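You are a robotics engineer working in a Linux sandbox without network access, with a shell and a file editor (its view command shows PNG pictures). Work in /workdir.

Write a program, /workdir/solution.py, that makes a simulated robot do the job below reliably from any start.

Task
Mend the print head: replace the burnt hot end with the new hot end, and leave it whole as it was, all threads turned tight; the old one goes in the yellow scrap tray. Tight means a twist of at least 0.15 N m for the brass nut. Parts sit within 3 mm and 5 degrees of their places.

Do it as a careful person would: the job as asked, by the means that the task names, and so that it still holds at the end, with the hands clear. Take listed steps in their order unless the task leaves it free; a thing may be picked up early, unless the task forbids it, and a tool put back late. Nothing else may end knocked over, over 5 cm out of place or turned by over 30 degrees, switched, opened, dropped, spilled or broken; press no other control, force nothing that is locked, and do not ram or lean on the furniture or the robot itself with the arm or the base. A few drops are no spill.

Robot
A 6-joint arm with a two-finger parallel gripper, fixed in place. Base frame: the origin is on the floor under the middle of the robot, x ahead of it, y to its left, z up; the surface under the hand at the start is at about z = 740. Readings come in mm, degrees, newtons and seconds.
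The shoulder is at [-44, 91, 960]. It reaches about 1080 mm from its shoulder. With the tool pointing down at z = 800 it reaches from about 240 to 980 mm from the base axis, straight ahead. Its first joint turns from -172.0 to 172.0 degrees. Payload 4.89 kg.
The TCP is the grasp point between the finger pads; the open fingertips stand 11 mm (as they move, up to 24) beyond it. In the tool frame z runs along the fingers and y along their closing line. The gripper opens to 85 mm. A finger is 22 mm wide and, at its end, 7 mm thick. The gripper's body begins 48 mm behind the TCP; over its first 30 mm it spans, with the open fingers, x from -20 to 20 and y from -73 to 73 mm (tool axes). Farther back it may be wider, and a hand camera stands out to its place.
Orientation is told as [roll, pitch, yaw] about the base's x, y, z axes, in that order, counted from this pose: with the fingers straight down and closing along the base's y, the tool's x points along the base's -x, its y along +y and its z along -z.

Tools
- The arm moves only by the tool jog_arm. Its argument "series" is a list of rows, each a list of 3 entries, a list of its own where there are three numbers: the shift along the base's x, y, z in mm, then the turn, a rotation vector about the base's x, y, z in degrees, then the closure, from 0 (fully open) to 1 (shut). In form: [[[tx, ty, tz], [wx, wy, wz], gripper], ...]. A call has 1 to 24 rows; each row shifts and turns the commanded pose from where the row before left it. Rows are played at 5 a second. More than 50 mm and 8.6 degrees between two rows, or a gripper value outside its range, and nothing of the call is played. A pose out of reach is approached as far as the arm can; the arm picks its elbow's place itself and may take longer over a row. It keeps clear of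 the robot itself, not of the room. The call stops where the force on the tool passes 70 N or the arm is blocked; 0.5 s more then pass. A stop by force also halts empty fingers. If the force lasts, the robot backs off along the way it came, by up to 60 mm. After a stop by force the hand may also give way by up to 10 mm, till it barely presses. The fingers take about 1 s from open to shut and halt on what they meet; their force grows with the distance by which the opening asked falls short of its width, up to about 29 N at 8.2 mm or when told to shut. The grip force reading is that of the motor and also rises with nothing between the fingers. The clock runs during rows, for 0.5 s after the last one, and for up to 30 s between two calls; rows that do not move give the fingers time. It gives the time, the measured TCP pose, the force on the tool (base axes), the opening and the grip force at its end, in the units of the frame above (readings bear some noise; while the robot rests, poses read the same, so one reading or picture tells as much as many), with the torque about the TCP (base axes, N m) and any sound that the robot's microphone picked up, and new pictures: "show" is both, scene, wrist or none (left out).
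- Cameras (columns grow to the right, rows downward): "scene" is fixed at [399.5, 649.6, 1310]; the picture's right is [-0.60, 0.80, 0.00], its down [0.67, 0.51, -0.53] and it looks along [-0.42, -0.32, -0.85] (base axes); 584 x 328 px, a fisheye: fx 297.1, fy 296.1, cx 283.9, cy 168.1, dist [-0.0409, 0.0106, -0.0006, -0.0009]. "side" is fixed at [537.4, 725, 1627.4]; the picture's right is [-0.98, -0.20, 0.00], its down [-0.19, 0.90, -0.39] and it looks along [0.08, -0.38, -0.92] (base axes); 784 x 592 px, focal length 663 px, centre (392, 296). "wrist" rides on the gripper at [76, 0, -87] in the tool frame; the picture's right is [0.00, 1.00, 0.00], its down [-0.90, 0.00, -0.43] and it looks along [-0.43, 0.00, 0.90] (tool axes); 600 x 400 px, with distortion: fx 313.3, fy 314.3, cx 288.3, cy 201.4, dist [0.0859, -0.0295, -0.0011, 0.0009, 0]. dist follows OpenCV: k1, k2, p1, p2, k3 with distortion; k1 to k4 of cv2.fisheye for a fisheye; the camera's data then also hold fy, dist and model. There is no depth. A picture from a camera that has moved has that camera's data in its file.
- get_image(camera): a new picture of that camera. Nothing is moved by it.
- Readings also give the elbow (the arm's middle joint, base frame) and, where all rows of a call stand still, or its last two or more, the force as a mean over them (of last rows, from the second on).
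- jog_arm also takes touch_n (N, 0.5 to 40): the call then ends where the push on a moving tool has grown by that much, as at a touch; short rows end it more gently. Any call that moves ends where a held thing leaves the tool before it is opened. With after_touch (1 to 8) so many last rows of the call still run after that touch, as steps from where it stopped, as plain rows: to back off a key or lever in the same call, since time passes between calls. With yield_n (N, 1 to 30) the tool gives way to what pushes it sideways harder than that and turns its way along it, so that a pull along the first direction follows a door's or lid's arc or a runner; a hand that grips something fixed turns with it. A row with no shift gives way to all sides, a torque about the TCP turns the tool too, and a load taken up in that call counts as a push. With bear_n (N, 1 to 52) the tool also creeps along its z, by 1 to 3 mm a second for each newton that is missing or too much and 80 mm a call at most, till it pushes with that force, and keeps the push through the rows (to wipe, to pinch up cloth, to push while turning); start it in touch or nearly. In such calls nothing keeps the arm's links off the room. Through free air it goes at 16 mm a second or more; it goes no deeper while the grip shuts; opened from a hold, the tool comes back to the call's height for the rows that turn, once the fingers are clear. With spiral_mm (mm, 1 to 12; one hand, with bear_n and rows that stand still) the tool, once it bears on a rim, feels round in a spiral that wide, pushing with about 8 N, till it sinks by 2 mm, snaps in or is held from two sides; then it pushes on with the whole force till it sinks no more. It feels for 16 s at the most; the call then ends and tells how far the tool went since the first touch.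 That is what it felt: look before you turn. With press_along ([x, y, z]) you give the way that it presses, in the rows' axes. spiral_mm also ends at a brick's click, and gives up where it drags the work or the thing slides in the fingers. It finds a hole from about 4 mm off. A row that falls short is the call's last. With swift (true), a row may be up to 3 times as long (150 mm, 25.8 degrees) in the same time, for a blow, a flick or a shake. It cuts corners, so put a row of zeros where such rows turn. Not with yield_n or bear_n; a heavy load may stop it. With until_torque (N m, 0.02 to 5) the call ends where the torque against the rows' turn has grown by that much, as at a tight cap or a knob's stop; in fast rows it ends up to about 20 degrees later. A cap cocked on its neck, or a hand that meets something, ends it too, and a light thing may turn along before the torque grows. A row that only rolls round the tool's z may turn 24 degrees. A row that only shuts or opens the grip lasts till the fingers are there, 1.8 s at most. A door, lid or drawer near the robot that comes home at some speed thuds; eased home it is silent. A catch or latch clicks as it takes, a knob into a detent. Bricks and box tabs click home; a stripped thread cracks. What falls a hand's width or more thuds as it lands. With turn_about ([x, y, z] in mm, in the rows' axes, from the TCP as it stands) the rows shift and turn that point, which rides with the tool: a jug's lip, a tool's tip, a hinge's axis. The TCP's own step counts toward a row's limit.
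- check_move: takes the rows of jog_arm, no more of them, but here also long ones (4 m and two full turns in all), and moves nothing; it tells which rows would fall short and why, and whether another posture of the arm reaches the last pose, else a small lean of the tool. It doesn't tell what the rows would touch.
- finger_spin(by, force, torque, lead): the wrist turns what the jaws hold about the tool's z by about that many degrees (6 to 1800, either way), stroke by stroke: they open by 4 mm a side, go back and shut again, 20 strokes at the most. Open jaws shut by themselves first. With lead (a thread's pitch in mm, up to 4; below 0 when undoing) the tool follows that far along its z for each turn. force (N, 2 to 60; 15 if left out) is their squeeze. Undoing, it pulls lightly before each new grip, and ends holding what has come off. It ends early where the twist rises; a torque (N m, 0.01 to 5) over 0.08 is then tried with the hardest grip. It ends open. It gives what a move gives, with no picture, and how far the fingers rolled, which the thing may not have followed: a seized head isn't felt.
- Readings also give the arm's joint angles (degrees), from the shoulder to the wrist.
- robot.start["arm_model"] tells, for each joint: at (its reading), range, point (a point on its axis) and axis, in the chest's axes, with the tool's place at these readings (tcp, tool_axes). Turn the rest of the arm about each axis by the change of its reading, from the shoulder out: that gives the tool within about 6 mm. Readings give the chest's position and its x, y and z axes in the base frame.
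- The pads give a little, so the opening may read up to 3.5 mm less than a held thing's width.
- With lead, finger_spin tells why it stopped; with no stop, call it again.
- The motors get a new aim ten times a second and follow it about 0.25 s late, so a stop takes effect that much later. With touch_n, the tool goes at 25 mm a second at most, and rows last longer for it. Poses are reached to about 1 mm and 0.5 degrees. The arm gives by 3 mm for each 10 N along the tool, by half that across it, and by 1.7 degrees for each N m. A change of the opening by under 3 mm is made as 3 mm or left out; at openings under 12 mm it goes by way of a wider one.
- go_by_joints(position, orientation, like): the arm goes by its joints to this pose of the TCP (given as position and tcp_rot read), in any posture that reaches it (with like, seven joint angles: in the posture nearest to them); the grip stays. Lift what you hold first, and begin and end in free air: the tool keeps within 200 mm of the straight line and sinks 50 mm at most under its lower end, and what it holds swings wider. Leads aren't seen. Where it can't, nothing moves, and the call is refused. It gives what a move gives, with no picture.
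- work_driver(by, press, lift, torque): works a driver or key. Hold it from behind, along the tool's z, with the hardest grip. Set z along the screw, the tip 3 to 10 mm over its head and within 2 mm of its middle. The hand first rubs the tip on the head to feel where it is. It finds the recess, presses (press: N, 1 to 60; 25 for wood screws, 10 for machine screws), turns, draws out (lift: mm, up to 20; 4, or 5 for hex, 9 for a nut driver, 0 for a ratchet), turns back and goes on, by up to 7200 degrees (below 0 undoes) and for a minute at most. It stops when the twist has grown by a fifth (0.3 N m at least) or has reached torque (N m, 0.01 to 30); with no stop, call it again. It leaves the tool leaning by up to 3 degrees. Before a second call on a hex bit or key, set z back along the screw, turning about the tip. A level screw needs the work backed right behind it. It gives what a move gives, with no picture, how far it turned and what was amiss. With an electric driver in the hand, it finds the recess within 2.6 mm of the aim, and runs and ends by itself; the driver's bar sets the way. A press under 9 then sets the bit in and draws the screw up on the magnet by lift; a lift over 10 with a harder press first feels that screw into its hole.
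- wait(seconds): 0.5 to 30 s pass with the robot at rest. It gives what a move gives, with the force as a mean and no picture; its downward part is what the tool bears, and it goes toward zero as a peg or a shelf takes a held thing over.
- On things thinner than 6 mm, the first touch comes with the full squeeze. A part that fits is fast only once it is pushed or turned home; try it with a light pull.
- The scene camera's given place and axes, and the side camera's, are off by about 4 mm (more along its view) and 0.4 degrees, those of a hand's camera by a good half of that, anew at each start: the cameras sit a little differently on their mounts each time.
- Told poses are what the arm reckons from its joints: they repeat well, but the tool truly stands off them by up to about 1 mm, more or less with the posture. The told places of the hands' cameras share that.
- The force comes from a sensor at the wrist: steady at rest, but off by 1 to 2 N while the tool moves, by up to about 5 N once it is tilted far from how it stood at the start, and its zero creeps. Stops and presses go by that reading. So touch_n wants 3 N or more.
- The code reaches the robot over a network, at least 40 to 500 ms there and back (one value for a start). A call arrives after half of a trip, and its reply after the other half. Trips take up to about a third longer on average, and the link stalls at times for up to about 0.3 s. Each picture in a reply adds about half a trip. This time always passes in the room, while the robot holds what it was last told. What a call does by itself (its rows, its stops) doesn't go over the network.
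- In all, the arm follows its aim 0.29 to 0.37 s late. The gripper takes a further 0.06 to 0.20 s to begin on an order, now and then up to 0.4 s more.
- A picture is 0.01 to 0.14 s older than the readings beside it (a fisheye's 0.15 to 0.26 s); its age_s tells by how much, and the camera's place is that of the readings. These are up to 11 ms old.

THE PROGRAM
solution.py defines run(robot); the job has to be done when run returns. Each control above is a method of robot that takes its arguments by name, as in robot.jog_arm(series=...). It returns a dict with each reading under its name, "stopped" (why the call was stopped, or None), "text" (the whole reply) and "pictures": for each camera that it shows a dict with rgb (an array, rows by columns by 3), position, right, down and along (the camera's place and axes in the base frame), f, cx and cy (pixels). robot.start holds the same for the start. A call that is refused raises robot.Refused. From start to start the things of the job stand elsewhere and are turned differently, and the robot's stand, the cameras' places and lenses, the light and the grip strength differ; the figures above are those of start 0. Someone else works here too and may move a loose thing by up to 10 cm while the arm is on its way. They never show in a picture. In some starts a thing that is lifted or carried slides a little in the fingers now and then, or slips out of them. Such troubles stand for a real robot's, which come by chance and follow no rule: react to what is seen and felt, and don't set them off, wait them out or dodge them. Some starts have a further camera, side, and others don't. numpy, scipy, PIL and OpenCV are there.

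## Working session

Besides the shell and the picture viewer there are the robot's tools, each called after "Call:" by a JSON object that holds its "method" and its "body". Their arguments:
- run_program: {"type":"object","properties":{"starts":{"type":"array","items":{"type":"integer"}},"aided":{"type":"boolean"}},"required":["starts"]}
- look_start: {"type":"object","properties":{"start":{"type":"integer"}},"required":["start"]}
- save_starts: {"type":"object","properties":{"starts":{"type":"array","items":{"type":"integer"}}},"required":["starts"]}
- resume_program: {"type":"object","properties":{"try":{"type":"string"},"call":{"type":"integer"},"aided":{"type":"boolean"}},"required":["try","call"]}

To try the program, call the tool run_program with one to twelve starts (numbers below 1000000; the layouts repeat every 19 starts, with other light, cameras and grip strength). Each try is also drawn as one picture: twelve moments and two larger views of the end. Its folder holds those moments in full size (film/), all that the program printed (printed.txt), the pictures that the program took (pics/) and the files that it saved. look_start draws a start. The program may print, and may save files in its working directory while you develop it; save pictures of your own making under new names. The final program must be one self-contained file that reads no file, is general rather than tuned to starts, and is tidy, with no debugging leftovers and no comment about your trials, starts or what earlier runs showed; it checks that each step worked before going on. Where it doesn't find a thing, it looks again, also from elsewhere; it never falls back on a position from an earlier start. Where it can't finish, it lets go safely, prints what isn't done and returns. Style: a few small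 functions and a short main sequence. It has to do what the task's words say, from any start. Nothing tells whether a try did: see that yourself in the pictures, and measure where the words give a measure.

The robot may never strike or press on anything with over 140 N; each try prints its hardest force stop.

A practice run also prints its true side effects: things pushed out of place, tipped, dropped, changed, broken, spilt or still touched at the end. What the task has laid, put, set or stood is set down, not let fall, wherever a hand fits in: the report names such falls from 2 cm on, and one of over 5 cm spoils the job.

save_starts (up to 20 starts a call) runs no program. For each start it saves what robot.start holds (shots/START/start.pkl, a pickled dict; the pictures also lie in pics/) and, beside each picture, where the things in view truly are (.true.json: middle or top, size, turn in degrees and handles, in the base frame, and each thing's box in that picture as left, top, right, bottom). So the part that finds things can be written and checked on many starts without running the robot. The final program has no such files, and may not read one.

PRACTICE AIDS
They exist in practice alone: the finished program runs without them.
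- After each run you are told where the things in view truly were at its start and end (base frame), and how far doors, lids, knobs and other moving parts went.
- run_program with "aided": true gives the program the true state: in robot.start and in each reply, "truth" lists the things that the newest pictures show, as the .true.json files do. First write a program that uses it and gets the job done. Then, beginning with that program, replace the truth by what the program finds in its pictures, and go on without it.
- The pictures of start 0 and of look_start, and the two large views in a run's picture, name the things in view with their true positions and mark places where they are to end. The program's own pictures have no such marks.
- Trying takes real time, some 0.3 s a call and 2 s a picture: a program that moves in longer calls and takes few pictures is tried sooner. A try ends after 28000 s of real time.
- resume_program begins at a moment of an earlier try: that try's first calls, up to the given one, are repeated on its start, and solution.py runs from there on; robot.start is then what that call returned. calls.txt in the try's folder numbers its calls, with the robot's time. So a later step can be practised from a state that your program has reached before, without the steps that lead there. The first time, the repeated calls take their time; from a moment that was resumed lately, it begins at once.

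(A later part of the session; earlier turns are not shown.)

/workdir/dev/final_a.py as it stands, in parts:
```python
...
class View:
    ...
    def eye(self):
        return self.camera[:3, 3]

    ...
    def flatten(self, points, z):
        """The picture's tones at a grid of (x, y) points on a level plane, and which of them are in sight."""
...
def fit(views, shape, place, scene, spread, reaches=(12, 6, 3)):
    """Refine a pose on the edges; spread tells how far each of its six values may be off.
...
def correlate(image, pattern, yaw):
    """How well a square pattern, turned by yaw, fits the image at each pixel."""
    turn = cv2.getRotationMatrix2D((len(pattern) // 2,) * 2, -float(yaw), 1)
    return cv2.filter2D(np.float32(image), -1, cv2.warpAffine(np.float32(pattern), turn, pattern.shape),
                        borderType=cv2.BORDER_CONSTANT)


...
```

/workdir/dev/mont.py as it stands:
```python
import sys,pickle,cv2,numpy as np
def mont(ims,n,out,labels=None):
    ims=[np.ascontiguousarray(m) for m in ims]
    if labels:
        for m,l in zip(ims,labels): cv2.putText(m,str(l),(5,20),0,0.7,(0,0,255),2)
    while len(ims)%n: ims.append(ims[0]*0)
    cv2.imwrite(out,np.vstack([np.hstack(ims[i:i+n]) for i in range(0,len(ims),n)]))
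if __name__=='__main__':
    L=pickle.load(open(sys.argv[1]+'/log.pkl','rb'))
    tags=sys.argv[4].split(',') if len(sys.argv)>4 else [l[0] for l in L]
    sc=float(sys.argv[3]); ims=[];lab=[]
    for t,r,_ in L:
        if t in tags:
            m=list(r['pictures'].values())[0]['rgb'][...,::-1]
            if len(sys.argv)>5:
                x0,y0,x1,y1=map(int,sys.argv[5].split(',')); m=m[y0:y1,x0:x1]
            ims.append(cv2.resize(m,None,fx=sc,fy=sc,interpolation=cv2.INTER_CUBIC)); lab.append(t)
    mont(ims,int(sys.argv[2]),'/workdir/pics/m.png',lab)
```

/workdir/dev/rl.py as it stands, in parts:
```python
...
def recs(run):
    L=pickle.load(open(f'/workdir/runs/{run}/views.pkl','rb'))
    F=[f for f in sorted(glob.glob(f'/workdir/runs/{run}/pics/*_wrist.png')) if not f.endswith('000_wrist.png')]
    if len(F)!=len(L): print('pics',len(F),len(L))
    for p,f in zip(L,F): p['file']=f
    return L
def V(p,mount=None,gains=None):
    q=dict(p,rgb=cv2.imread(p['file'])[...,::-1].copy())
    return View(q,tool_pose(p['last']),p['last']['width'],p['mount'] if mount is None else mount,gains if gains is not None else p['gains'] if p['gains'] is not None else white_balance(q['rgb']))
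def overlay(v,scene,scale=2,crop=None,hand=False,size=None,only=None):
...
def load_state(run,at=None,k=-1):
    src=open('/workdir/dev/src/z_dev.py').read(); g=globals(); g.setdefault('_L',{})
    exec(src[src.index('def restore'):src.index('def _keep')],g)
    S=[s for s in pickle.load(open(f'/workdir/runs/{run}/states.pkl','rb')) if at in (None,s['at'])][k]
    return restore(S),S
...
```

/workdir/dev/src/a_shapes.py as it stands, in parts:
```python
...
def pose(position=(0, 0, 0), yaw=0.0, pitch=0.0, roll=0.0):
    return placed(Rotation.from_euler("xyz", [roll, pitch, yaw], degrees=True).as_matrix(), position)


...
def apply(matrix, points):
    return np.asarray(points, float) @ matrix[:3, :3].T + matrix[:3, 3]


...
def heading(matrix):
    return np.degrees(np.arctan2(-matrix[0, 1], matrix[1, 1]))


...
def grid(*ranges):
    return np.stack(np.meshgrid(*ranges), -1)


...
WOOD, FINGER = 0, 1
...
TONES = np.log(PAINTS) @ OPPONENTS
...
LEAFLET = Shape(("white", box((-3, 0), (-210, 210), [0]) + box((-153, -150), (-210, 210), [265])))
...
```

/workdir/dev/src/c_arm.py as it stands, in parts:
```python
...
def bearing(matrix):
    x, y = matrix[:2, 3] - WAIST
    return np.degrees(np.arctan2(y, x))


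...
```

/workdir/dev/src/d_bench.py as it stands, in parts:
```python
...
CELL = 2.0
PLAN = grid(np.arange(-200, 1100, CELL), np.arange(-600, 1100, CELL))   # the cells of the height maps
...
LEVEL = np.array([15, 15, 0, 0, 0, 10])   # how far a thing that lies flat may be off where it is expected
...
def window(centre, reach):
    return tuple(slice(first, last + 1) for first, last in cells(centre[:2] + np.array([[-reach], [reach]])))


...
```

```bash
cd /workdir; cat dev/src/e_job.py; cat dev/src/z_dev.py
```

```text
# ---------------------------------------------------------------- gripping and setting down

TRIES = 12
GAP = 14.0          # how much wider than a part the fingers open
HOVER = 40.0
MOST_TILT = 58.0
SQUEEZES = ((0, GAP, 2), (50, 8, 1), (130, 5, -1))   # cost, opening to spare and room for the fingers
IN_HAND = np.array([3, 0.5, 3, 1, 5, 1])   # how far a held part may be off, in the tool's axes


def best_side(part, grasp, width, now_up):
    """The cost and the direction of the best side to have up when a part in this grasp is set down."""
    ups = np.array(part.upright + part.halfway + [now_up])
    rank = np.repeat([0, 1, 2], [len(part.upright), len(part.halfway), 1])
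    tilt, lean = slant(-grasp[:3, 2], ups), np.abs(90 - slant(grasp[:3, 1], ups))
    hand = np.vstack([fingers(width + GAP).corners, HAND[::4]])
    drop = (part.shape.corners @ ups.T).min(0) - (apply(grasp, hand) @ ups.T).min(0)
    unfit = (tilt > MOST_TILT) | (lean > 25) | (drop > 6)
    cost = 1e3 * unfit + 200 * rank + 0.5 * tilt + lean + 5 * np.maximum(drop, 0)
    return cost.min(), ups[cost.argmin()]


def grasps(part):
    """The ways to pinch a part as it lies: their cost, the tool's pose in its frame and its width there."""
    up = part.place[2, :3]
    for (point, line, width), side, angle in product(part.holds, (1, -1), range(0, 360, 5)):
        frame = pose(point) @ aligning(Y, side * line) @ pose(pitch=angle)
        tilt, lean = slant(-frame[:3, 2], up), abs(90 - slant(line, up))
        for depth, shift in product((10, 6, 3), (0, 8, -8)) if tilt < MOST_TILT and lean < 25 else ():
            grasp = frame @ pose((shift, 0, depth - tip_length(width)))
            off_centre = abs(shift) + np.linalg.norm(point - part.shape.centre)
            cost = best_side(part, grasp, width, up)[0] + 0.6 * tilt + lean + off_centre - 4 * depth
            yield cost + np.random.uniform(0, 10), grasp, width


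def choose_grasp(bench, part):
    """The best grasp that has room, with the part's width in it, the fingers' opening and a pose to start from."""
    scene, relief = bench.scene(part), bench.relief(margin=CELL)
    options = sorted(product(grasps(part), SQUEEZES), key=lambda option: option[0][0] + option[1][0])
    for (_, grasp, width), (_, spare, margin) in options:
        tool = part.place @ grasp
        if (headroom(relief, apply(tool, HAND)) > 2
                and all(clearance(apply(tool, finger_points(opening)[::every]), scene, bench.table).min() > margin
                        for every in (20, 1) for opening in (width + spare, width))
                and part.shape.distance(apply(grasp, finger_points(width + 3))).min() > 0
                and bench.clear(tool, width, relief, -np.inf)):
            for back in range(20, 90, 10):
                if bench.clear(tool @ pose((0, 0, -back)), width + spare, relief, 3):
                    return grasp, width, width + spare, tool @ pose((0, 0, -back))
    raise Failure(f"the {part.name} lies where the fingers cannot get at it")


def levelled(bench, part, place, relief):
    """The upright pose next to place, if a part that lies so can be taken in its grip for fitting."""
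    place = part.facing(place, bearing(place) - heading(part.grip) if part is bench.nut else heading(place))
    level = pose(apply(place, part.shape.centre), heading(place)) @ pose(-part.shape.centre)
    if angle_between(place, level) < 12 and bench.clear(level @ part.grip, part.width + GAP, relief, 0.5):
        return level
    return None


def ready(bench, part):
    """Whether the part lies so that the fingers can take it in its grip for fitting."""
    if part.on_head is not None or part is bench.old:
        return part.on_head is not None
    level = levelled(bench, part, part.place, bench.relief(part, CELL))
    if level is not None:
        part.place = level
    return level is not None


def reach_around(bench, part, confirmed):
    """Bring the open fingers round a part that lies ready; tells whether it is still there.

    Where two searches have confirmed the part's place, a doubtful picture does not count against it.
    """
    arm, watched = bench.arm, part if part.on_head is None else bench.head

    def seen_at():
        if bench.track(watched, bench.look()) or confirmed:
            bench.scene()
            return part.place @ part.grip

    bench.scene()
    bench.travel(raised(part.place @ part.grip, HOVER))
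    arm.set_width(part.width + GAP)
    target = seen_at()
    if target is None or not arm.settle(raised(target, HOVER)) or arm.feel(target) > 1.5:
        return False
    closer = seen_at()
    return closer is not None and gap(closer, target) < 2.5 and arm.settle(closer)


def holding(bench):
    """Whether the part is still between the fingers; if it is not, it counts as lost."""
    if bench.held and abs(bench.arm.width - bench.held_width) > 3.5:
        let_go(bench).lost = True
    return bench.held is not None


def take_hold(bench, part, width):
    """Close the fingers on a part and lift it a little; tells whether it came along."""
    arm = bench.arm
    arm.set_width(0)
    bench.held, bench.in_hand, bench.held_width, part.on_head = part, inverse(arm.tool) @ part.place, width, None
    lifted = raised(arm.tool, 8)
    away = lifted @ pose((0, 0, -7 - slant(-lifted[:3, 2]) / 2))
    if holding(bench) and not arm.follow([lifted, away], 4, touch_n=7):
        let_go(bench).lost = True
    return holding(bench)


def let_go(bench):
    """Open the fingers and draw them back; returns the part."""
    arm, part = bench.arm, bench.held
    bench.scene()
    arm.set_width(bench.held_width + GAP)
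    bench.held = None
    arm.move(arm.tool @ pose((0, 0, -30)), step=10)
    return part


def grab(bench, part):
    """Pick a part up, by its grip for fitting if it lies ready for that; tells whether it is in the hand."""
    arm, expected, confirmed = bench.arm, part.place, False
    if part.lost:
        bench.locate(part)
        confirmed = gap(part.place, expected) < 4 and angle_between(part.place, expected) < 10
    bench.makeshift = not ready(bench, part)
    if not bench.makeshift:
        if reach_around(bench, part, confirmed):
            if part is bench.nut and part.on_head is not None:
                unscrew(bench)
            return take_hold(bench, part, part.width)
    else:
        grasp, width, opening, start = choose_grasp(bench, part)
        arm.set_width(opening)
        bench.travel(start)
        if arm.settle(start) and arm.feel(part.place @ grasp) < 3:
            return take_hold(bench, part, width)
    part.lost = True
    return False


def gripped_for_fitting(bench):
    off = bench.in_hand @ bench.held.grip
    return not bench.makeshift and np.linalg.norm(off[:3, 3]) < 5 and angle_between(off, np.eye(4)) < 10


def roomy_poses(bench, spots, tool, width, liked=lambda target, relief: True):
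    """The tool's poses over the spots, turned this way and that, at which it has room; the liked ones first."""
    relief, turns = bench.relief(bench.held, 2 * CELL), sorted(range(-165, 181, 15), key=abs)
    targets = [spot @ pose(yaw=bearing(spot) + turn) @ tool for spot in spots for turn in turns]
    for target in chain((target for target in targets if liked(target, relief)), targets):
        if bench.clear(target, width, relief, -8):
            yield target
    raise Failure("there is no room for the hand on the table")


def set_down(bench, spots):
    """Lower the held part onto one of the spots, the best way up that its grasp allows; tells whether that worked."""
    arm, part, width = bench.arm, bench.held, bench.held_width + GAP
    usual, grasp = gripped_for_fitting(bench), inverse(bench.in_hand)
    up = best_side(part, grasp, bench.held_width, (arm.tool @ bench.in_hand)[2, :3])[1]
    rest = aligning(up, Z) @ pose(-part.shape.centre)
    rest = pose((0, 0, -apply(rest, part.shape.corners)[:, 2].min()), -heading(rest @ part.grip)) @ rest

    def easy_to_take_again(tool, relief):
        place = tool @ bench.in_hand
        if slant(up, part.upright).min() < 1:
            return part is bench.old or levelled(bench, part, place, relief) is not None
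        x, y, _ = place[:3, :3] @ part.upright[0]
        leaning = pose(apply(place, part.shape.centre), np.degrees(np.arctan2(y, x)), pitch=50)
        return bench.clear(leaning @ pose((0, 0, 100)) @ DOWN, width, relief)

    for target in islice(roomy_poses(bench, spots, rest @ grasp, width, easy_to_take_again), 0, None, 10):
        bench.travel(target)
        if not holding(bench) or arm.feel(raised(target, -4), step=2) < 20:
            break
    if not holding(bench):
        return False
    let_go(bench)
    part.place = target @ bench.in_hand
    if not (usual and bench.track(part, bench.look())):
        bench.locate(part)
    return True


# ---------------------------------------------------------------- the job

TIGHT_TORQUE, PROOF_TORQUE = 0.25, 0.18
TRAY_FLOOR = 4.0
BY_THE_FINS = pose((0, 0, 22.6)) @ DOWN   # the grip for a fitted hot end whose block is too far off
THREAD_START = 6.0   # how far over its seat the nut meets the thread


def feel_table(bench):
    """Measure the table's height with the fingertips."""
    arm, tips_down = bench.arm, next(roomy_poses(bench, bench.free_spots(), raised(DOWN, tip_length(25)), 25))
    bench.travel(raised(tips_down, 30))
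    arm.set_width(25)
    if arm.feel(raised(tips_down, -20), step=1.5) < 2:
        raise Failure("the table was not felt")
    bench.table = arm.tool[2, 3] - tip_length(25)
    for base in bench.bases:
        base.place = at_height(base.place, bench.table)
    arm.move(raised(tips_down, 30))
    arm.set_width(FULL_WIDTH)


def calibrate(bench):
    """Find the camera's true place on the hand from three views of the head."""
    head = bench.head
    for _ in range(3):
        views = [bench.look_at(head.place, 125, heading(head.place) + turn) for turn in (-90, 0, 90)]
        place, support, mount = fit(views, HEAD, head.place, bench.scene(head),
                                    [*LEVEL[:2], 0, *LEVEL[3:], 3, 3, 5, 0.3, 0.3, 0.3], (24, 12, 6, 3, 3))
        if support > 0.55:
            head.place, bench.mount = place, bench.mount @ mount
            return
        bench.find(head)
    raise Failure("the print head could not be measured")


def get_ready(bench):
    bench.find(*bench.bases)
    bench.find_leaflet()
    bench.look_at(bench.head.place, 300, bearing(bench.head.place), 50)
    feel_table(bench)
    calibrate(bench)
    view = bench.look_at(bench.spares.place, 150, bearing(bench.spares.place), 20)
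    bench.track(bench.spares, view)
    if not bench.detect(bench.new, view, TRAY_FLOOR + 11.2):
        bench.new.place, bench.new.lost = bench.spares.place, True


def unscrew(bench):
    """Turn the nut, which lies between the fingers, off its stud."""
    arm, nut = bench.arm, bench.nut
    start, left = nut.place @ nut.grip, max(THREAD_START - (nut.on_head - nut.seat)[2, 3], 0)
    for turns in np.arange(2, left + 5, 2):
        if arm.spin(-720):
            break
        arm.settle(raised(start, min(turns, left)))
    nut.place = arm.tool @ inverse(nut.grip)


def tighten(bench):
    """Turn the nut, which is held on its stud, down; tells whether it withstands the proof twist."""
    arm, nut, tight = bench.arm, bench.nut, False
    for _ in range(6):
        stop = arm.spin(720, torque=TIGHT_TORQUE)
        if stop:
            break
        arm.settle(at_height(bench.head.place @ nut.seat @ nut.grip, arm.tool[2, 3]))
    if "twist" in stop:
        arm.set_width(0)
        arm.jog([(np.zeros(3), -Z)] * 6, until_torque=PROOF_TORQUE)
        tight = "torque" in arm.stop
    return tight


def check_hold(bench, view):
    """Measure how the held part sits in the fingers; it may have slid outwards, but not inwards."""
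    part, tilts = bench.held, bench.held is not bench.nut
    for slid in (True, False):
        spread = spread_in(bench.in_hand, IN_HAND * [1, 1, slid, tilts, tilts, tilts])
        place, support, _ = fit([view], part.shape, view.tool @ bench.in_hand, bench.scene(part), spread)
        in_hand = inverse(view.tool) @ place
        if in_hand[2, 3] > bench.in_hand[2, 3] + 0.8:
            break
    if support > 0.35:
        bench.in_hand = in_hand


def insert(bench, seat, lead_in):
    """Carry the held part to the head and lower it into place; tells whether it went in."""
    arm, head = bench.arm, bench.head
    bench.travel(head.place @ seat @ inverse(bench.in_hand))
    for _ in range(TRIES):
        if not holding(bench):
            return False
        view = bench.look()
        check_hold(bench, view)
        if not bench.track(head, view):
            bench.find(head)
            bench.travel(head.place @ seat @ inverse(bench.in_hand))
            continue
        if not gripped_for_fitting(bench):
            return False
        target = head.place @ seat @ inverse(bench.in_hand)
        if gap(arm.tool, raised(target, lead_in)) < 1.0:
            if arm.feel(raised(target, -1.5), step=1.2) > 1.5 + lead_in / 4 and holding(bench):
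                arm.jog(STILL, bear_n=5, spiral_mm=4)
            if arm.tool[2, 3] - target[2, 3] < 4.5:
                return holding(bench)
            arm.move(raised(arm.tool, 3))
        arm.settle(raised(target, lead_in))
    return False


def seated(bench, part):
    """Whether the part that was just let go is seen to sit in its place on the head."""
    view = bench.look()
    part.place = bench.head.place @ part.seat
    if bench.track(bench.head, view) and bench.track(part, view, np.array([3, 3, 3, 4, 4, 4])):
        bench.note_if_fitted(part)
    if part.on_head is None:
        bench.locate(part)
    return part.on_head is not None and gap(part.on_head, part.seat) < 2.5


def put_aside(bench, part):
    for _ in range(TRIES):
        if grab(bench, part) and set_down(bench, bench.free_spots()):
            return
    raise Failure(f"the {part.name} could not be put aside")


def check_tray(bench):
    tray = bench.scrap
    if not bench.track(tray, bench.look_at(tray.place, 90, bearing(tray.place), 25)):
        bench.find(tray)


def in_tray(bench, part):
    if part.lost:
        bench.locate(part)
    else:
        check_tray(bench)
    return (np.abs(apply(inverse(bench.scrap.place) @ part.place, part.shape.corners)) < (65, 58, 35)).all()


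def scrap(bench, part):
    if not bench.clear(raised(bench.head.place @ part.seat @ part.grip, HOVER), part.width, bench.relief()):
        part.grip, part.width = BY_THE_FINS, 22
    for _ in range(TRIES):
        if grab(bench, part):
            check_tray(bench)
            if holding(bench):
                set_down(bench, [pose(apply(bench.scrap.place, (0, 0, TRAY_FLOOR)))])
        if in_tray(bench, part):
            return
    raise Failure(f"the {part.name} is not in the scrap tray")


def refit(bench, part, lead_in):
    screwed = part is bench.nut
    for _ in range(TRIES):
        if not grab(bench, part):
            continue
        if gripped_for_fitting(bench) and insert(bench, raised(part.seat, THREAD_START * screwed), lead_in):
            fast = tighten(bench) if screwed else True
            let_go(bench)
            if seated(bench, part) and fast:
                return
        elif holding(bench):
            set_down(bench, bench.free_spots())
    raise Failure(f"the {part.name} is not fitted")


def withdraw(bench):
    """Put down what is still in the hand and take the hand away."""
    arm = bench.arm
    if bench.held:
        arm.feel(at_height(arm.tool, bench.table))
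        let_go(bench)
    arm.move(within_reach(at_height(arm.tool, max(arm.tool[2, 3], bench.table + 220))))


def run(robot):
    bench = Bench(robot)
    try:
        get_ready(bench)
        put_aside(bench, bench.nut)
        put_aside(bench, bench.shroud)
        scrap(bench, bench.old)
        refit(bench, bench.new, lead_in=16)
        refit(bench, bench.shroud, lead_in=18)
        refit(bench, bench.nut, lead_in=6)
    except (Failure, robot.Refused) as trouble:
        print("The print head is not mended:", trouble)
    withdraw(bench)


# ================= development logging
import pickle as _pk, time as _tm, sys as _sys, zlib as _zl
_L = {'views': [], 'txt': [], 'truth': {}, 'n': 0, 'ev': [], 'search': [], 'drops': {}}
def _say(*a):
    _L['txt'].append(' '.join(str(x) for x in a))
def _f(m): return f"({m[0,3]:.1f},{m[1,3]:.1f},{m[2,3]:.1f}|{heading(m):.0f} t{slant(m[:3,2]):.0f})"
def _tag(depth=2):
    st = []; f = _sys._getframe(depth)
    while f and f.f_code.co_name != 'run':
        if not f.f_code.co_name.startswith(('_', '<')) and f.f_code.co_name not in ('jog', 'follow', 'move', 'look_from', 'call'): st.append(f.f_code.co_name)
        f = f.f_back
    return '.'.join(st[::-1])
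class _Spy:
    def __init__(s, r):
        s.r = r; s.start = r.start; s.Refused = r.Refused; s.last = r.start
        s.rng = np.random.default_rng(_zl.crc32(str(r.start['position']).encode() + r.start['pictures']['wrist']['rgb'].tobytes()[:999]) + DEV.get('seed', 0)) if 'pictures' in r.start and r.start['pictures'] else np.random.default_rng(0)
    def __getattr__(s, name):
        def call(**kw):
            tag = _tag(1); B = _B[0] if _B else None
            if name == 'jog_arm' and B and B.held and DEV.get('drop') and tag.endswith(('travel', 'take_hold')) and len(kw['series']) > 3 and B.arm.width > 5:
                key = (B.held.name, tag.split('.')[0])
                if _L['drops'].get(key, 0) < DEV.get('most', 1) and s.rng.random() < DEV['drop'] * (0.2 if tag.endswith('take_hold') else 1) and B.held.name.split()[0] in DEV.get('parts', 'brass fan burnt new'):
                    _L['drops'][key] = _L['drops'].get(key, 0) + 1
                    rows = kw['series']; k = int(s.rng.integers(1, len(rows))); c = 1 - (B.arm.width + 8) / 85
                    s.r.jog_arm(series=rows[:max(k - 1, 0)] + [[a, b, c] for a, b, _ in rows[max(k - 1, 0):k + 2]]); _L['n'] += 1
                    kw = dict(series=[[[0, 0, 0], [0, 0, 0], 1.0]] * 2)
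                    r = s.r.jog_arm(**kw); _L['n'] += 1; s.last = r
                    _say(_L['n'], '## DROP', key, r['position'], r['width']); _L['ev'].append(f"drop@{_L['n']}")
                    return dict(r, stopped='dev drop')
            r = getattr(s.r, name)(**kw); _L['n'] += 1
            for t in r.get('truth') or []:
                if 'centre' in t and name == 'get_image':
                    o = _L['truth'].get(t['name'])
                    if o and t['name'] in ('spare print head', 'yellow scrap tray', 'spares tray', 'leaflet') and np.linalg.norm(np.subtract(o['centre'], t['centre'])) > 2.5:
                        _say('   ## MOVED', t['name'], o['centre'], o['yaw'], '->', t['centre'], t['yaw']); _L['ev'].append(f"moved {t['name']}@{_L['n']}")
                    _L['truth'][t['name']] = t
            if name == 'get_image':
                p = {k: v for k, v in r['pictures']['wrist'].items() if k != 'rgb'}
                _L['views'].append(dict(p, n=_L['n'], tag=tag, last={k: v for k, v in s.last.items() if k not in ('pictures', 'truth')}, truth=r.get('truth'), est={t.name: None if t.place is None else t.place.copy() for t in B.bases + B.parts}, known=[t.name for t in B.bases + B.parts if t.place is not None and not t.lost], mount=B.mount.copy(), gains=B.gains, held=B.held and B.held.name, table=B.table))
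                _say(_L['n'], tag, 'PIC')
            elif 'position' in r:
                s.last = r
                _say(_L['n'], tag, f"t{r['time']:.0f}", r['position'], r['tcp_rot'], 'F', r['contact_force'], 'w', r['width'], ('STOP ' + r['stopped'][:70]) if r['stopped'] else '', ('rolled %s' % r.get('fingers rolled')) if name == 'finger_spin' else '')
                if r['stopped'] and 'left the tool' in r['stopped']: _L['ev'].append(f"slip@{_L['n']}"); _say('   ## SLIP', B.held and B.held.name)
                if 'spiral_mm' in kw: _L['ev'].append(f"spiral {B.held.name.split()[0]}")
            return r
        return call
_B = []
_init, _judge, _run, _search, _hints, _choose, _hold, _look = Bench.__init__, judge, run, search, Bench.hints, choose_grasp, check_hold, Bench.look
def _i(self, robot): _init(self, robot); _B.append(self)
Bench.__init__ = _i
def _lk(self):
    v = _look(self); v.index = len(_L['views']) - 1; return v
Bench.look = _lk
def _true(thing, place):
    t = _L['truth'].get({'print head': 'spare print head', 'scrap tray': 'yellow scrap tray'}.get(thing.name, thing.name))
    if not t: return ''
    d = apply(place, thing.shape.centre) - t['centre']
    return f"true yaw {t['yaw']-90:.0f} t{t['tilt']} err {np.round(d, 1).tolist()}"
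def judge(views, shape, guess, *a, **k):
    out = place, q = _judge(views, shape, guess, *a, **k)
    if len(views) == 1:
        thing = [t for t in _B[0].bases + _B[0].parts if t.shape is shape][0]
        _say('      judge', thing.name, _f(place), f"q {q:.2f} moved {gap(place, guess):.1f}", _true(thing, place))
    return out
def search(views, shape, spot, scene, table):
    B = _B[0]; part = [p for p in B.parts if p.shape is shape][0]; t0 = _tm.process_time()
    both = list(_search(views, shape, spot, scene, table)); out = both[::-1] if both[1][1] > 1.25 * both[0][1] else both
    _L['search'].append(dict(views=[v.index for v in views], part=part.name, spot=spot, table=table, found=out, truth=_L['truth'].get(part.name), scene={t.name: t.place.copy() for t in B.bases + B.parts if t.place is not None and not t.lost}))
    _say('   ## search', len(_L['search']) - 1, part.name, _f(out[0][0]), 'q', [round(float(o[1]), 2) for o in out[:3]], _true(part, out[0][0]), f"{_tm.process_time()-t0:.0f}s")
    return both
_fl = Bench.find_leaflet
def _l(self):
    _fl(self); t = _L['truth'].get('leaflet'); p = self.leaflet.place
    if p is None: _L['ev'].append('NO LEAFLET')
    elif t:
        P = pose((*t['centre'][:2], self.table), t['yaw'] - 90) @ pose((96.5, 0, 0))
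        if gap(P, p) > 8 or angle_between(P, p) > 2: _L['ev'].append(f'leaflet err {gap(P, p):.0f} {angle_between(P, p):.0f}')
Bench.find_leaflet = _l
def _h(self, part, view):
    for spot in _hints(self, part, view):
        t = _L['truth'].get(part.name); _say('      hint', _f(spot), t and t['centre']); yield spot
Bench.hints = _h
def choose_grasp(bench, part):
    t0 = _tm.process_time(); g, w, o, st = _choose(bench, part); c, up = best_side(part, g, w, part.place[2, :3])
    _say('   ## grasp', part.name, 'w', w, o, f"tilt {slant(-(part.place @ g)[:3, 2]):.0f} cost {c:.0f} up {np.round(up, 1).tolist()} laytilt {slant(-g[:3, 2], up):.0f} {_tm.process_time()-t0:.0f}s"); return g, w, o, st
def check_hold(bench, view):
    _hold(bench, view); off = bench.in_hand @ bench.held.grip
    _say('      hold', bench.held.name, np.round(off[:3, 3], 1).tolist(), np.round(turn_between(np.eye(4), off), 1).tolist(), _true(bench.held, view.tool @ bench.in_hand))
def _state(B):
    keep = ('place', 'lost', 'on_head')
    return dict(n=_L['n'], things={t.name: {k: getattr(t, k) for k in keep if hasattr(t, k)} for t in B.bases + B.parts + (B.leaflet,)}, makeshift=B.makeshift, table=B.table, mount=B.mount, gains=B.gains, bare=np.packbits(B.bare),
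                held=B.held and B.held.name, in_hand=B.in_hand, held_width=B.held_width, arm={k: v for k, v in vars(B.arm).items() if k not in ('robot', 'reading')}, reading={k: v for k, v in B.arm.reading.items() if k not in ('pictures', 'truth')}, truth=dict(_L['truth']))
def restore(S, robot=None):
    real = Arm.__init__; Arm.__init__ = lambda s, r: None; B = Bench(robot); Arm.__init__ = real
    vars(B.arm).update(S['arm'], robot=robot, reading=robot.start if robot else S['reading'])
    B.makeshift = S.get('makeshift', False)
    for t in B.bases + B.parts + (B.leaflet,):
        vars(t).update(S['things'].get(t.name, {}))
        if t.name == S['held']: B.held = t
    for k in ('table', 'mount', 'gains', 'in_hand', 'held_width'): setattr(B, k, S[k])
    B.bare = np.unpackbits(S['bare'])[:B.bare.size].reshape(B.bare.shape) > 0; _L['truth'] = dict(S['truth'])
    return B
def _keep(f):
    def _w(bench, *a, **k):
        _L.setdefault('states', []).append(dict(_state(bench), at=f.__name__, part=a[0].name if a and isinstance(a[0], Thing) else bench.held and bench.held.name)); return f(bench, *a, **k)
    return _w
grab, set_down, insert, withdraw, choose_grasp = map(_keep, (grab, set_down, insert, withdraw, choose_grasp))
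def run(robot):
    t0 = _tm.process_time(); spy = _Spy(robot)
    try: (DEV.get('run') or _run)(spy)
    finally:
        open('dev.txt', 'w').write('\n'.join(_L['txt']) + '\n'); _pk.dump(_L['views'], open('views.pkl', 'wb')); _pk.dump(_L['search'], open('search.pkl', 'wb')); _pk.dump(_L.get('states'), open('states.pkl', 'wb'))
        print(f"t {spy.last['time']:.0f} cpu {_tm.process_time()-t0:.0f} pics {len(_L['views'])}", ' '.join(_L['ev']))
```

```bash
cd /workdir; ls runs | tail -15; dev/ev 040_start273 040_start87; cat runs/040_start87/printed.txt; cat dev/rl.py; cat dev/mg
```

```text
034_start74
034_start81
034_start87
040_start200
040_start215
040_start223
040_start230
040_start231
040_start234
040_start242
040_start264
040_start273
040_start282
040_start77777
040_start87
== 040_start273
67 SLIP burnt
83 S 0 burnt (457,486,787|23 t0) q29,29 T 23 t73 err [0,-1,0]
107 S 1 burnt (456,487,787|-156 t180) q27,27 T 24 t88 err [0,-1,0]
131 S 2 burnt (457,486,787|-156 t180) q25,29 T -157 t91 err [0,0,0]
153 S 3 burnt (456,486,787|-155 t180) q26,32 T -156 t91 err [0,0,0]
178 S 4 burnt (457,486,787|24 t0) q [0.26,0] T -157 t90 err [0,-1,0]
200 S 5 burnt (456,487,787|24 t0) q26,28 T 25 t85 err [0,-1,0]
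224 S 6 burnt (457,486,787|24 t0) q26,29 T -156 t91 err [0,0,0]
247 S 7 burnt (457,486,787|24 t0) q24,27 T -156 t91 err [0,-1,0]
272 S 8 burnt (457,486,788|-156 t180) q25,29 T -156 t91 err [0,-1,1]
295 S 9 burnt (456,486,788|24 t0) q [0.26,0] T -156 t91 err [0,-1,1]
319 S 10 burnt (456,486,788|-156 t180) q [0.27,0] T -156 t91 err [0,-1,1]
341 S 11 burnt (456,486,787|-156 t180) q26,29 T -156 t90 err [0,-1,0]
== 040_start87
95 MOVED leaflet [417,372,873] 139 -> [423,376,873] 138.0
121 SLIP nut
136 S 0 nut (540,457,772|-146 t90) q01,01 T -227 t0 err [54,-18,25]
138 MOVED leaflet [423,377,873] 137 -> [435,323,873] 123.0
140 MOVED leaflet [435,323,873] 123 -> [420,317,873] 117.0
145 S 1 nut (608,364,760|-5 t90) q [0,0] T -227 t0 err [115,-122,13]
157 S 2 nut (490,479,739|173 t0) q38,38 T -227 t0 err [-1,0,0]
180 MOVED leaflet [420,317,873] 117 -> [424,318,873] 117.0
190 S 3 nut (585,694,751|-98 t90) q43,43 T 82 t90 err [-1,0,0]
190   G 14 28 tilt 6 cost 200 up [0,0,0] lay 0
196 SLIP nut
211 S 4 nut (568,477,740|-28 t0) q44,44 T -238 t0 err [-1,0,0]
t 881 cpu 44 pics 65 NO LEAFLET spiral new moved leaflet@96 slip@121 moved leaflet@139 moved leaflet@141 moved leaflet@181 slip@196
import pickle,cv2,numpy as np,glob,sys,time
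from mont import mont
exec(''.join(open(f).read() for f in sorted(glob.glob('/workdir/dev/src/[a-e]_*.py'))))
np.set_printoptions(precision=2,suppress=True,linewidth=200)
def tool_pose(r):
    a,b,c=r['tcp_rot']; return pose(r['position'],c,b,a)@DOWN
def recs(run):
    L=pickle.load(open(f'/workdir/runs/{run}/views.pkl','rb'))
    F=[f for f in sorted(glob.glob(f'/workdir/runs/{run}/pics/*_wrist.png')) if not f.endswith('000_wrist.png')]
    if len(F)!=len(L): print('pics',len(F),len(L))
    for p,f in zip(L,F): p['file']=f
    return L
def V(p,mount=None,gains=None):
    q=dict(p,rgb=cv2.imread(p['file'])[...,::-1].copy())
    return View(q,tool_pose(p['last']),p['last']['width'],p['mount'] if mount is None else mount,gains if gains is not None else p['gains'] if p['gains'] is not None else white_balance(q['rgb']))
def overlay(v,scene,scale=2,crop=None,hand=False,size=None,only=None):
    m=np.clip(v.image[...,::-1]-20,0,255); m=cv2.resize((255*(m/255.)**0.7).astype(np.uint8),None,fx=scale,fy=scale,interpolation=cv2.INTER_CUBIC)
    def dot(uv,c):
        for u in (uv+0.5)*scale-0.5: cv2.circle(m,(int(u[0]*16),int(u[1]*16)),12,c,-1,cv2.LINE_AA,4)
    for i,(s,p) in enumerate(scene[:only]):
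        e=edges_of(v,s,p,scene[:i]+scene[i+1:],3)
        if e is None: continue
        uv=v.project(apply(p,e[0])); good=(e[3]*(abs(e[2])<1)).max(1)>0.15
        dot(uv[good],(0,255,0)); dot(uv[~good],(255,0,255))
    if hand:
        s,p=v.hand; pts,_,_=s.outline(apply(np.linalg.inv(p),v.eye),2); dot(v.project(apply(p,pts)),(255,255,0))
    if size:
        s,p=scene[0]; c=v.project(apply(p,s.corners.mean(0))).astype(int); x=np.clip(c[0]-size//2,0,600-size); y=np.clip(c[1]-size//2,0,400-size); crop=(x,y,x+size,y+size)
    if crop: m=m[crop[1]*scale:crop[3]*scale,crop[0]*scale:crop[2]*scale]
    return m

def load_state(run,at=None,k=-1):
    src=open('/workdir/dev/src/z_dev.py').read(); g=globals(); g.setdefault('_L',{})
    exec(src[src.index('def restore'):src.index('def _keep')],g)
    S=[s for s in pickle.load(open(f'/workdir/runs/{run}/states.pkl','rb')) if at in (None,s['at'])][k]
    return restore(S),S
SHAPES={'print head':HEAD,'scrap tray':SCRAP_TRAY,'spares tray':SPARES_TRAY,'brass nut':NUT,'fan shroud':SHROUD,'burnt hot end':BURNT,'leaflet':LEAFLET,'new hot end':NEW}
_rc={}
def case(run,k):
    if run not in _rc: _rc[run]=recs(run),pickle.load(open(f'/workdir/runs/{run}/search.pkl','rb'))
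    L,S=_rc[run]; s=dict(S[k]); s['V']=[V(L[i]) for i in s['views']]; s['shape']=SHAPES[s['part']]; s['S']=[(SHAPES[n],p) for n,p in s['scene'].items()]
    return s
def crop(v,img,c,half,size=250):
    u=v.project(np.array(c,float)); h=half*313/np.linalg.norm(v.eye-c); k=size/(2*h)
    M=np.array([[k,0,size/2-k*u[0]],[0,k,size/2-k*u[1]]])
    return cv2.warpAffine(img,M,(size,size),flags=cv2.INTER_LINEAR),M
def rgb8(v): return (255*(np.clip(v.image[...,::-1]-20,0,255)/255.)**0.7).astype(np.uint8)
def draw(v,m,M,shape,place,scene,col=(0,255,0)):
    e=edges_of(v,shape,place,scene,3)
    if e is None: return
    good=(e[3]*(abs(e[2])<1)).max(1)>0.15
    for u,g in zip(v.project(apply(place,e[0]))@M[:,:2].T+M[:,2],good): cv2.circle(m,(int(u[0]*16),int(u[1]*16)),14,col if g else (255,0,255),-1,cv2.LINE_AA,4)
import json
MOUNT0=np.eye(4); MOUNT0[:3]=np.transpose([[0,1,0],[-.9026,0,-.4305],[-.4305,0,.9026],[76,0,-87]])
def pview(run,n,width=85,gains=None):
    d=f'/workdir/runs/{run}/pics/'
    p=json.load(open(d+f'{n:03d}_wrist.json')); p['rgb']=cv2.imread(d+f'{n:03d}_wrist.png')[...,::-1].copy()
    cam=np.eye(4); cam[:3]=np.transpose([p[k] for k in ('right','down','along','position')])
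    first=[f for f in sorted(glob.glob(d+'*_wrist.png'))][1]
    return View(p,cam@inverse(MOUNT0),width,np.eye(4),white_balance(cv2.imread(first)[...,::-1]) if gains is None else gains)
#!/usr/bin/env python3
# lowest qualities of true tracks per run
import sys,re,collections
for r in sys.argv[1:]:
    Q=collections.defaultdict(list); tag=''
    for l in open(f'/workdir/runs/{r}/dev.txt'):
        if 'PIC' in l: tag=l.split()[1]
        m=re.search(r'judge (\w+) .* q ([\d.]+) moved ([\d.]+).*err \[(.*)\]',l)
        if m and 'locate' not in tag and 'find' not in tag and max(abs(float(x)) for x in m[4].split(','))<4 and not(m[1]=='new' and 'get_ready' in tag and Q['new0']): Q[m[1]+('0' if m[1]=='new' and 'get_ready' in tag else '')].append(float(m[2]))
    n=sum('## search' in l for l in open(f'/workdir/runs/{r}/dev.txt'))
    print(r,' '.join(f'{k} {min(v):.2f}' for k,v in sorted(Q.items()) if v),'searches',n)
```

```bash
cd /workdir; dev/lg 040_start273 56 132 'overviews\|J spares\|J scrap'
```

```text
56 ra.travel t336 [481.7,497.6,843.2] [-0.5,0.2,24.8] F [0.1,-0.9,0.5] w 55.9  
57 ra.set_width t338 [481.7,497.7,843.2] [-0.5,0.2,24.3] F [0.2,-0.2,0.7] w 30.0  
58 seen_at.look PIC
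  J print head (457.6,487.3,740.2|24 t0) q 0.62 moved 0.3 true yaw 24 t0 err [0.5,-0.7,0.3]
59 ra.settle t339 [481.3,498.8,844.3] [0.3,0,24.7] F [0.3,-0.3,0.9] w 30.0  
60 ra.settle t340 [482.9,497.9,843.1] [-0.2,0.1,24.7] F [-0.6,0.4,0.6] w 30.0  
61 ra.settle t342 [481.6,498.9,844.5] [0.3,0,24.2] F [-0.4,-0.4,0.4] w 30.0  
62 ra.feel t345 [481,498.2,803.2] [-0.2,0.2,24.2] F [0,-0.5,1.4] w 30.0  
63 seen_at.look PIC
  J print head (457,487.3,740.2|24 t0) q 0.59 moved 0.6 true yaw 24 t0 err [-0.1,-0.7,0.3]
64 take_hold.set_width t348 [481,498.2,803.4] [-0.2,0.2,24.7] F [-0.4,-0.9,1.5] w 15.9  
65 grab.take_hold t350 [481,498.3,818.6] [-0.2,0.2,24.7] F [0.1,-0.6,0.2] w 15.9  
66 look_at.travel t351 [481.2,498.6,830.4] [-0.2,0.2,24.7] F [-0.4,-0.8,-0.1] w 15.9  
67 look_at.travel t353 [440.7,536.5,857.6] [-0.3,0,36.8] F [0.1,-0.3,0.9] w 0.0 STOP stopped in row 5: the held thing left the tool; the commanded pos
   ## SLIP burnt hot end
68 look_at.look PIC
69 let_go.set_width t356 [440.6,536.7,857.6] [-0.2,0,36.8] F [0,-1.1,0.8] w 30.0  
70 holding.let_go t357 [440.5,536.6,887.5] [-0.2,0,36.8] F [-0.2,-0.5,0.3] w 30.0  
71 in_tray.locate t359 [440.6,536.5,927.6] [-0.2,0,36.8] F [-0.2,-0.3,0.4] w 30.0  
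72 locate.set_width t361 [440.6,536.6,927.7] [-0.2,0,36.8] F [0,-0.2,0.4] w 85.3  
73 look_at.travel t363 [440.8,536.7,1000.3] [-0.2,0,36.8] F [-0.1,-0.7,0.7] w 85.3  
74 look_at.travel t366 [396.7,487.8,1000.3] [-0.1,-0.3,55.5] F [-0.1,-0.2,0.7] w 85.3  
75 look_at.look PIC
  J print head (457.9,487.8,740.2|24 t0) q 0.52 moved 1.0 true yaw 24 t0 err [0.8,-0.3,0.3]
      hint (460,488,820.4|-0 t0) [461,489,787]
76 look_at.travel t372 [485.4,491,896.7] [0,0.3,-174.2] F [-0.1,-0.1,0.7] w 85.3  
77 look_at.look PIC
78 look_at.travel t376 [462.4,463.7,896.2] [-0.1,-0.1,95.5] F [0.4,-0.7,0.5] w 85.3  
79 look_at.look PIC
80 look_at.travel t380 [434.5,485,896.3] [-0.1,0.1,5.7] F [-0.3,-0.3,1.2] w 85.3  
81 look_at.look PIC
82 look_at.travel t385 [457.5,512.2,896.4] [0.2,-0.3,-84.3] F [0.2,-0.4,0.9] w 85.3  
83 look_at.look PIC
  J print head (456.9,486.9,740.2|24 t0) q 0.20 moved 1.3 true yaw 24 t0 err [-0.2,-1.2,0.3]
  J print head (457.2,487.7,740.2|24 t0) q 0.54 moved 0.9 true yaw 24 t0 err [0.1,-0.3,0.3]
  J print head (457.6,487.4,740.2|24 t0) q 0.51 moved 0.5 true yaw 24 t0 err [0.5,-0.7,0.3]
  J print head (457.4,486.9,740.2|24 t0) q 0.37 moved 0.5 true yaw 24 t0 err [0.3,-1.1,0.3]
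   ## search 0 burnt hot end (457.6,486.4,787.8|23 t0) q [0.29,0.29] true yaw 23 t73 err [-0.1,-1.2,0.8] 5s
84 ra.travel t395 [481.5,498.4,843] [0.2,0.2,24.5] F [-0.2,-1,0.9] w 85.3  
85 ra.set_width t397 [481.4,498.4,843.1] [0.2,0.2,24.4] F [-0.2,-1.1,0.6] w 30.8  
86 seen_at.look PIC
  J print head (457.5,487.2,740.2|25 t0) q 0.60 moved 0.3 true yaw 24 t0 err [0.4,-0.9,0.3]
87 ra.feel t401 [481.7,498.9,803.8] [-0.3,0.3,24.5] F [-0.5,-0.1,0.3] w 30.8  
88 seen_at.look PIC
  J print head (457.2,487.2,740.2|24 t0) q 0.59 moved 0.3 true yaw 24 t0 err [0.1,-0.9,0.3]
89 ra.settle t403 [480.7,497.7,804.2] [0.1,-0.3,24.4] F [-0.1,-0.7,0.6] w 30.8  
90 ra.settle t404 [481.8,498.1,803.1] [0.1,-0.3,24.4] F [0,-0.6,1] w 30.8  
91 ra.settle t405 [480.7,498.4,803.9] [-0.3,0.3,25] F [-0.3,-0.5,1] w 30.8  
92 take_hold.set_width t407 [480.7,498.4,804.1] [-0.3,0.3,25] F [0,-0.4,1.1] w 22.4  
93 let_go.set_width t409 [480.7,498.4,804.1] [-0.3,0.3,25] F [0,-0.4,1.1] w 30.0  
94 holding.let_go t410 [480.5,498.6,834.2] [-0.3,0.3,25] F [0.2,-0.8,0.8] w 30.0  
95 in_tray.locate t412 [480.8,498.7,874.1] [-0.3,0.3,25] F [-0.1,-0.9,0.5] w 30.0  
96 locate.set_width t414 [480.9,498.8,873.9] [-0.3,0.3,25] F [-0.3,-0.9,0.3] w 85.3  
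97 look_at.travel t417 [480.8,498.7,1000] [-0.3,0.3,25] F [0.3,-0.7,0.3] w 85.3  
98 look_at.travel t420 [432.2,456.3,999.7] [0.2,-0.1,50.8] F [0.2,0.7,0.4] w 85.3  
99 look_at.look PIC
  J print head (457.8,487.5,740.2|25 t0) q 0.50 moved 0.6 true yaw 24 t0 err [0.7,-0.6,0.3]
      hint (458,488,820.4|-0 t0) [460,490,787]
100 look_at.travel t426 [483,489.9,896.5] [0.2,0.1,-174.6] F [-0.2,-0.6,0.4] w 85.3  
101 look_at.look PIC
102 look_at.travel t430 [460.3,463.8,896.2] [-0.4,0,95.8] F [0.4,-0.1,0.7] w 85.3  
103 look_at.look PIC
104 look_at.travel t434 [433.1,485.5,896] [-0.1,0,5.9] F [0.1,-0.5,0.5] w 85.3  
105 look_at.look PIC
106 look_at.travel t439 [455.1,513.5,896.2] [0.2,-0.1,-84.3] F [0,-0.7,0.2] w 85.3  
107 look_at.look PIC
  J print head (456.9,487.1,740.2|24 t0) q 0.21 moved 0.9 true yaw 24 t0 err [-0.2,-1,0.3]
  J print head (457.5,487.8,740.2|24 t0) q 0.54 moved 0.9 true yaw 24 t0 err [0.4,-0.3,0.3]
  J print head (457.5,487.4,740.2|24 t0) q 0.49 moved 0.3 true yaw 24 t0 err [0.4,-0.6,0.3]
  J print head (457.7,487.1,740.2|24 t0) q 0.38 moved 0.3 true yaw 24 t0 err [0.6,-1,0.3]
   ## search 1 burnt hot end (456.8,487.3,787.9|-156 t180) q [0.27,0.27] true yaw 24 t88 err [0.1,-1.3,0.9] 5s
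108 ra.travel t449 [481.9,497.8,845] [0.2,0.1,24.5] F [0.1,0.2,0.7] w 85.3  
109 ra.set_width t451 [481.8,497.8,845.1] [0.2,0.1,24.5] F [-0.2,0.1,0.9] w 30.0  
110 seen_at.look PIC
  J print head (457.7,487.2,740.2|25 t0) q 0.61 moved 0.1 true yaw 24 t0 err [0.6,-0.8,0.3]
111 ra.settle t452 [481.6,497.7,842.7] [0.2,0.1,24.5] F [-0.2,-0.1,1.1] w 30.0  
112 ra.settle t454 [482.7,499,843.8] [-0.3,0.2,24.5] F [-0.5,-0.7,0.8] w 30.0  
113 ra.settle t455 [481.7,497.9,844] [0.1,-0.4,24.5] F [0,-0.5,0.4] w 30.0  
114 ra.feel t459 [481.2,497.6,803.5] [-0.2,0.1,24.5] F [0.2,-0.3,1] w 30.0  
115 seen_at.look PIC
  J print head (457.3,487.1,740.2|24 t0) q 0.58 moved 0.4 true yaw 24 t0 err [0.2,-1,0.3]
116 take_hold.set_width t461 [481.3,497.8,803.7] [-0.2,0,24.5] F [0.2,-0.1,1.2] w 21.9  
117 let_go.set_width t462 [481.2,497.8,803.7] [-0.2,0.1,24.5] F [0,-0.5,1.2] w 30.0  
118 holding.let_go t464 [481.1,497.9,832.9] [-0.2,0.1,24.5] F [0.4,-0.2,0.6] w 30.0  
119 in_tray.locate t466 [481.2,497.8,873.3] [-0.2,0,24.5] F [-0.1,0.1,0.2] w 30.0  
120 locate.set_width t468 [481.2,497.8,873.3] [-0.2,0.1,24.5] F [0.1,0.2,0.2] w 85.3  
121 look_at.travel t471 [480.9,497.4,1000.2] [-0.2,0.1,24.5] F [0.1,-0.3,0.4] w 85.3  
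122 look_at.travel t473 [432.6,456.5,1000.3] [-0.1,-0.2,50.7] F [0,0,0.1] w 85.3  
123 look_at.look PIC
  J print head (457.8,487.6,740.2|25 t0) q 0.54 moved 0.7 true yaw 24 t0 err [0.7,-0.4,0.3]
      hint (458,488,820.4|-0 t0) [460,489,787]
124 look_at.travel t480 [482.9,490.3,896.4] [0.3,0,-174] F [0.4,0,0.4] w 85.3  
125 look_at.look PIC
126 look_at.travel t484 [460.6,462.8,896.6] [-0.1,0.2,95.8] F [-0.5,-0.4,0.1] w 85.3  
127 look_at.look PIC
128 look_at.travel t488 [433.1,485.4,896.5] [-0.1,-0.1,5.8] F [-0.3,-0.1,-0.2] w 85.3  
129 look_at.look PIC
130 look_at.travel t492 [455.8,513.5,896.4] [-0.2,0.1,-84.5] F [-0.5,-0.5,0.1] w 85.3  
131 look_at.look PIC
  J print head (456.8,486.9,740.2|25 t0) q 0.23 moved 1.2 true yaw 24 t0 err [-0.3,-1.2,0.3]
  J print head (457.4,487.7,740.2|24 t0) q 0.54 moved 1.0 true yaw 24 t0 err [0.3,-0.3,0.3]
  J print head (457.6,487.6,740.2|24 t0) q 0.52 moved 0.3 true yaw 24 t0 err [0.5,-0.4,0.3]
  J print head (457.5,487.1,740.2|24 t0) q 0.35 moved 0.6 true yaw 24 t0 err [0.4,-1,0.3]
   ## search 2 burnt hot end (457,486.6,787.9|-156 t180) q [0.25,0.29] true yaw -157 t91 err [0.3,-0.9,0.9] 4s
132 ra.travel t502 [480.8,498,843.3] [0,-0.2,25] F [-0.2,0.2,0.9] w 85.3  
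```

```bash
cd /workdir; dev/lg 040_start87 0 22; cd dev; cat > t_leaf.py <<'E'
from rl import *
run=sys.argv[1]
L=recs(run); B,S=load_state(run,'grab',0)
p=[p for p in L if 'find_leaflet' in p['tag']][0]
v=V(p)
bare=np.zeros_like(B.bare)
for q in L:
    if q['n']>p['n']: break
    view=V(q); area=window(view.eye,1.3*(view.eye[2]-q['table']))
    tones, seen = view.flatten(PLAN[area], q['table'])
    woody = seen & (np.abs(tones - TONES[WOOD] + (0.1, 0, 0)) < (0.5, 0.09, 0.16)).all(-1)
    bare[area] |= cv2.morphologyEx(np.uint8(woody), cv2.MORPH_OPEN, np.ones((7, 7))) > 0
t=[t for t in p['truth'] if t['name']=='leaflet']; print(t)
P = pose((*t[0]['centre'][:2], 740), t[0]['yaw'] - 90) @ pose((96.5, 0, 0))
outwards=bearing(p['est']['print head'])
x, y = grid(*[np.arange(-130, 131) * CELL] * 2).transpose(2, 0, 1)
pattern = (abs(x) < 25) * (abs(y) < 255) * np.where((x < 0) & (abs(y) < 220), -1, 1)
yaws = outwards + np.arange(-45, 46, 3)
scores = np.array([correlate(bare, pattern, yaw) for yaw in yaws])
k, row, column = np.unravel_index(scores.argmax(), scores.shape)
guess = pose((*PLAN[row, column], 740), yaws[k])
print(outwards,P[:3,3],heading(P),guess[:3,3],yaws[k],scores.max())
place, support, _ = fit([v], LEAFLET, guess, [], 2 * LEVEL, (24, 12, 6, 3)); print(place[:3,3],heading(place),support)
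a=overlay(v,[(LEAFLET,place)],scale=1)
m=cv2.cvtColor(np.uint8(bare*255),cv2.COLOR_GRAY2BGR)
for G,c in((P,(0,255,0)),(guess,(0,0,255))):
    e=((apply(G,[(0,-210,0),(0,210,0)])[:,:2]-PLAN[0,0])/CELL).astype(int); cv2.line(m,tuple(map(int,e[0])),tuple(map(int,e[1])),c,2)
m=cv2.resize(m[::-1],(int(650*400/850),400))
cv2.imwrite('/tmp/leaf.png',np.hstack([a,m]))
E
OMP_NUM_THREADS=1 python3 t_leaf.py 040_start87
```

```text
1 overviews.travel t4 [10.6,467.7,1150.3] [0.1,0,0] F [-0.2,0.1,-0.2] w 85.1  
2 overviews.travel t9 [348.9,401.6,1149.5] [0.2,0.3,22.9] F [-0.2,0.1,0] w 85.1  
3 overviews.travel t13 [525.3,366.4,1150.3] [0,0,35] F [-0.3,0.1,0.1] w 85.1  
4 overviews.look PIC
  J print head (699.5,635.9,740.0|46 t0) q 0.18 moved 3.1 true yaw 46 t0 err [-1,-2.9,0.1]
  J print head (681.7,638.9,740.0|128 t0) q 0.02 moved 3.9 true yaw 46 t0 err [-2.7,-0.7,0.1]
5 look_at.travel t20 [639.2,575.8,999.8] [0.2,0,44.7] F [-0.1,-0.2,-0.1] w 85.1  
6 look_at.look PIC
  J print head (700,636.2,740.0|46 t0) q 0.27 moved 3.6 true yaw 46 t0 err [-0.5,-2.5,0.1]
  J print head (683.3,619.1,740.0|-134 t0) q 0.04 moved 6.0 true yaw 46 t0 err [-0.2,-2.1,0.1]
  J scrap tray (488.1,719.4,740.0|31 t0) q 0.47 moved 11.5 true yaw 32 t0 err [-2.9,-4.6,0.5]
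  J scrap tray (478,723.2,740.0|122 t0) q 0.29 moved 9.9 true yaw 32 t0 err [-13,-0.8,0.5]
  J scrap tray (502.4,719.1,740.0|-179 t0) q 0.12 moved 13.2 true yaw 32 t0 err [11.4,-4.9,0.5]
  J spares tray (724,423.5,740.0|52 t0) q 0.42 moved 3.8 true yaw 52 t0 err [-3,-4.5,0]
  J spares tray (724.7,413.3,740.0|142 t0) q 0.23 moved 14.2 true yaw 52 t0 err [-2.3,-14.7,0]
  J spares tray (728.7,437.7,740.0|100 t0) q 0.06 moved 7.9 true yaw 52 t0 err [1.7,9.7,0]
7 look_at.travel t26 [582.6,519.4,1149.6] [0.2,0,44.7] F [0.2,0,0] w 85.1  
8 look_at.travel t28 [558.3,494.5,1149.8] [0.2,0,44.7] F [0.1,-0.1,0.3] w 85.1  
9 look_at.look PIC
10 look_at.travel t33 [626.6,564.3,1040.1] [-0.3,-0.2,45.2] F [-0.5,-0.1,0.2] w 85.1  
11 look_at.look PIC
12 feel_table.travel t38 [574,511.8,793.7] [-0.2,-0.1,44.7] F [0.1,0.2,0.1] w 85.1  
13 feel_table.set_width t40 [574.1,512,793.8] [-0.1,0.2,44.7] F [0.4,0,0.2] w 25.0  
14 feel_table.feel t45 [574,512.1,764] [0,0.2,44.7] F [0.1,0,0.3] w 25.0 STOP TOUCH
15 get_ready.feel_table t46 [574.8,511.4,794.3] [0.1,-0.2,45.2] F [0.1,0.2,-0.2] w 25.0  
16 feel_table.set_width t48 [574.5,511.6,794.1] [0.1,-0.2,45.2] F [0.1,0.1,-0.3] w 85.1  
17 look_at.travel t51 [574.2,511.8,865.2] [0.1,-0.2,45.2] F [0.2,0.3,-0.2] w 85.1  
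18 look_at.travel t55 [666.6,602.5,864.8] [0,0.3,-44.2] F [-0.1,0,0.2] w 85.1  
19 look_at.look PIC
20 look_at.travel t59 [666.7,603.7,864.4] [0,-0.1,45.9] F [0,0.4,-0.1] w 85.1  
21 look_at.look PIC
22 look_at.travel t63 [666.5,603.8,865.8] [0,-0.1,135.9] F [0.2,0.1,-0.3] w 85.1  
[{'name': 'leaflet', 'centre': [417.0, 372.0, 873.0], 'size': [420.0, 193.0, 265.0], 'yaw': 139.0, 'tilt': 0, 'foot_top_z': [740.0, 1005.0]}]
44.83141420708671 [480.31 444.83 740.  ] 49.00000000000001 [506. 316. 740.] 47.83141420708671 2308.0996
[506. 316. 740.] 47.831414207086716 0.0
```

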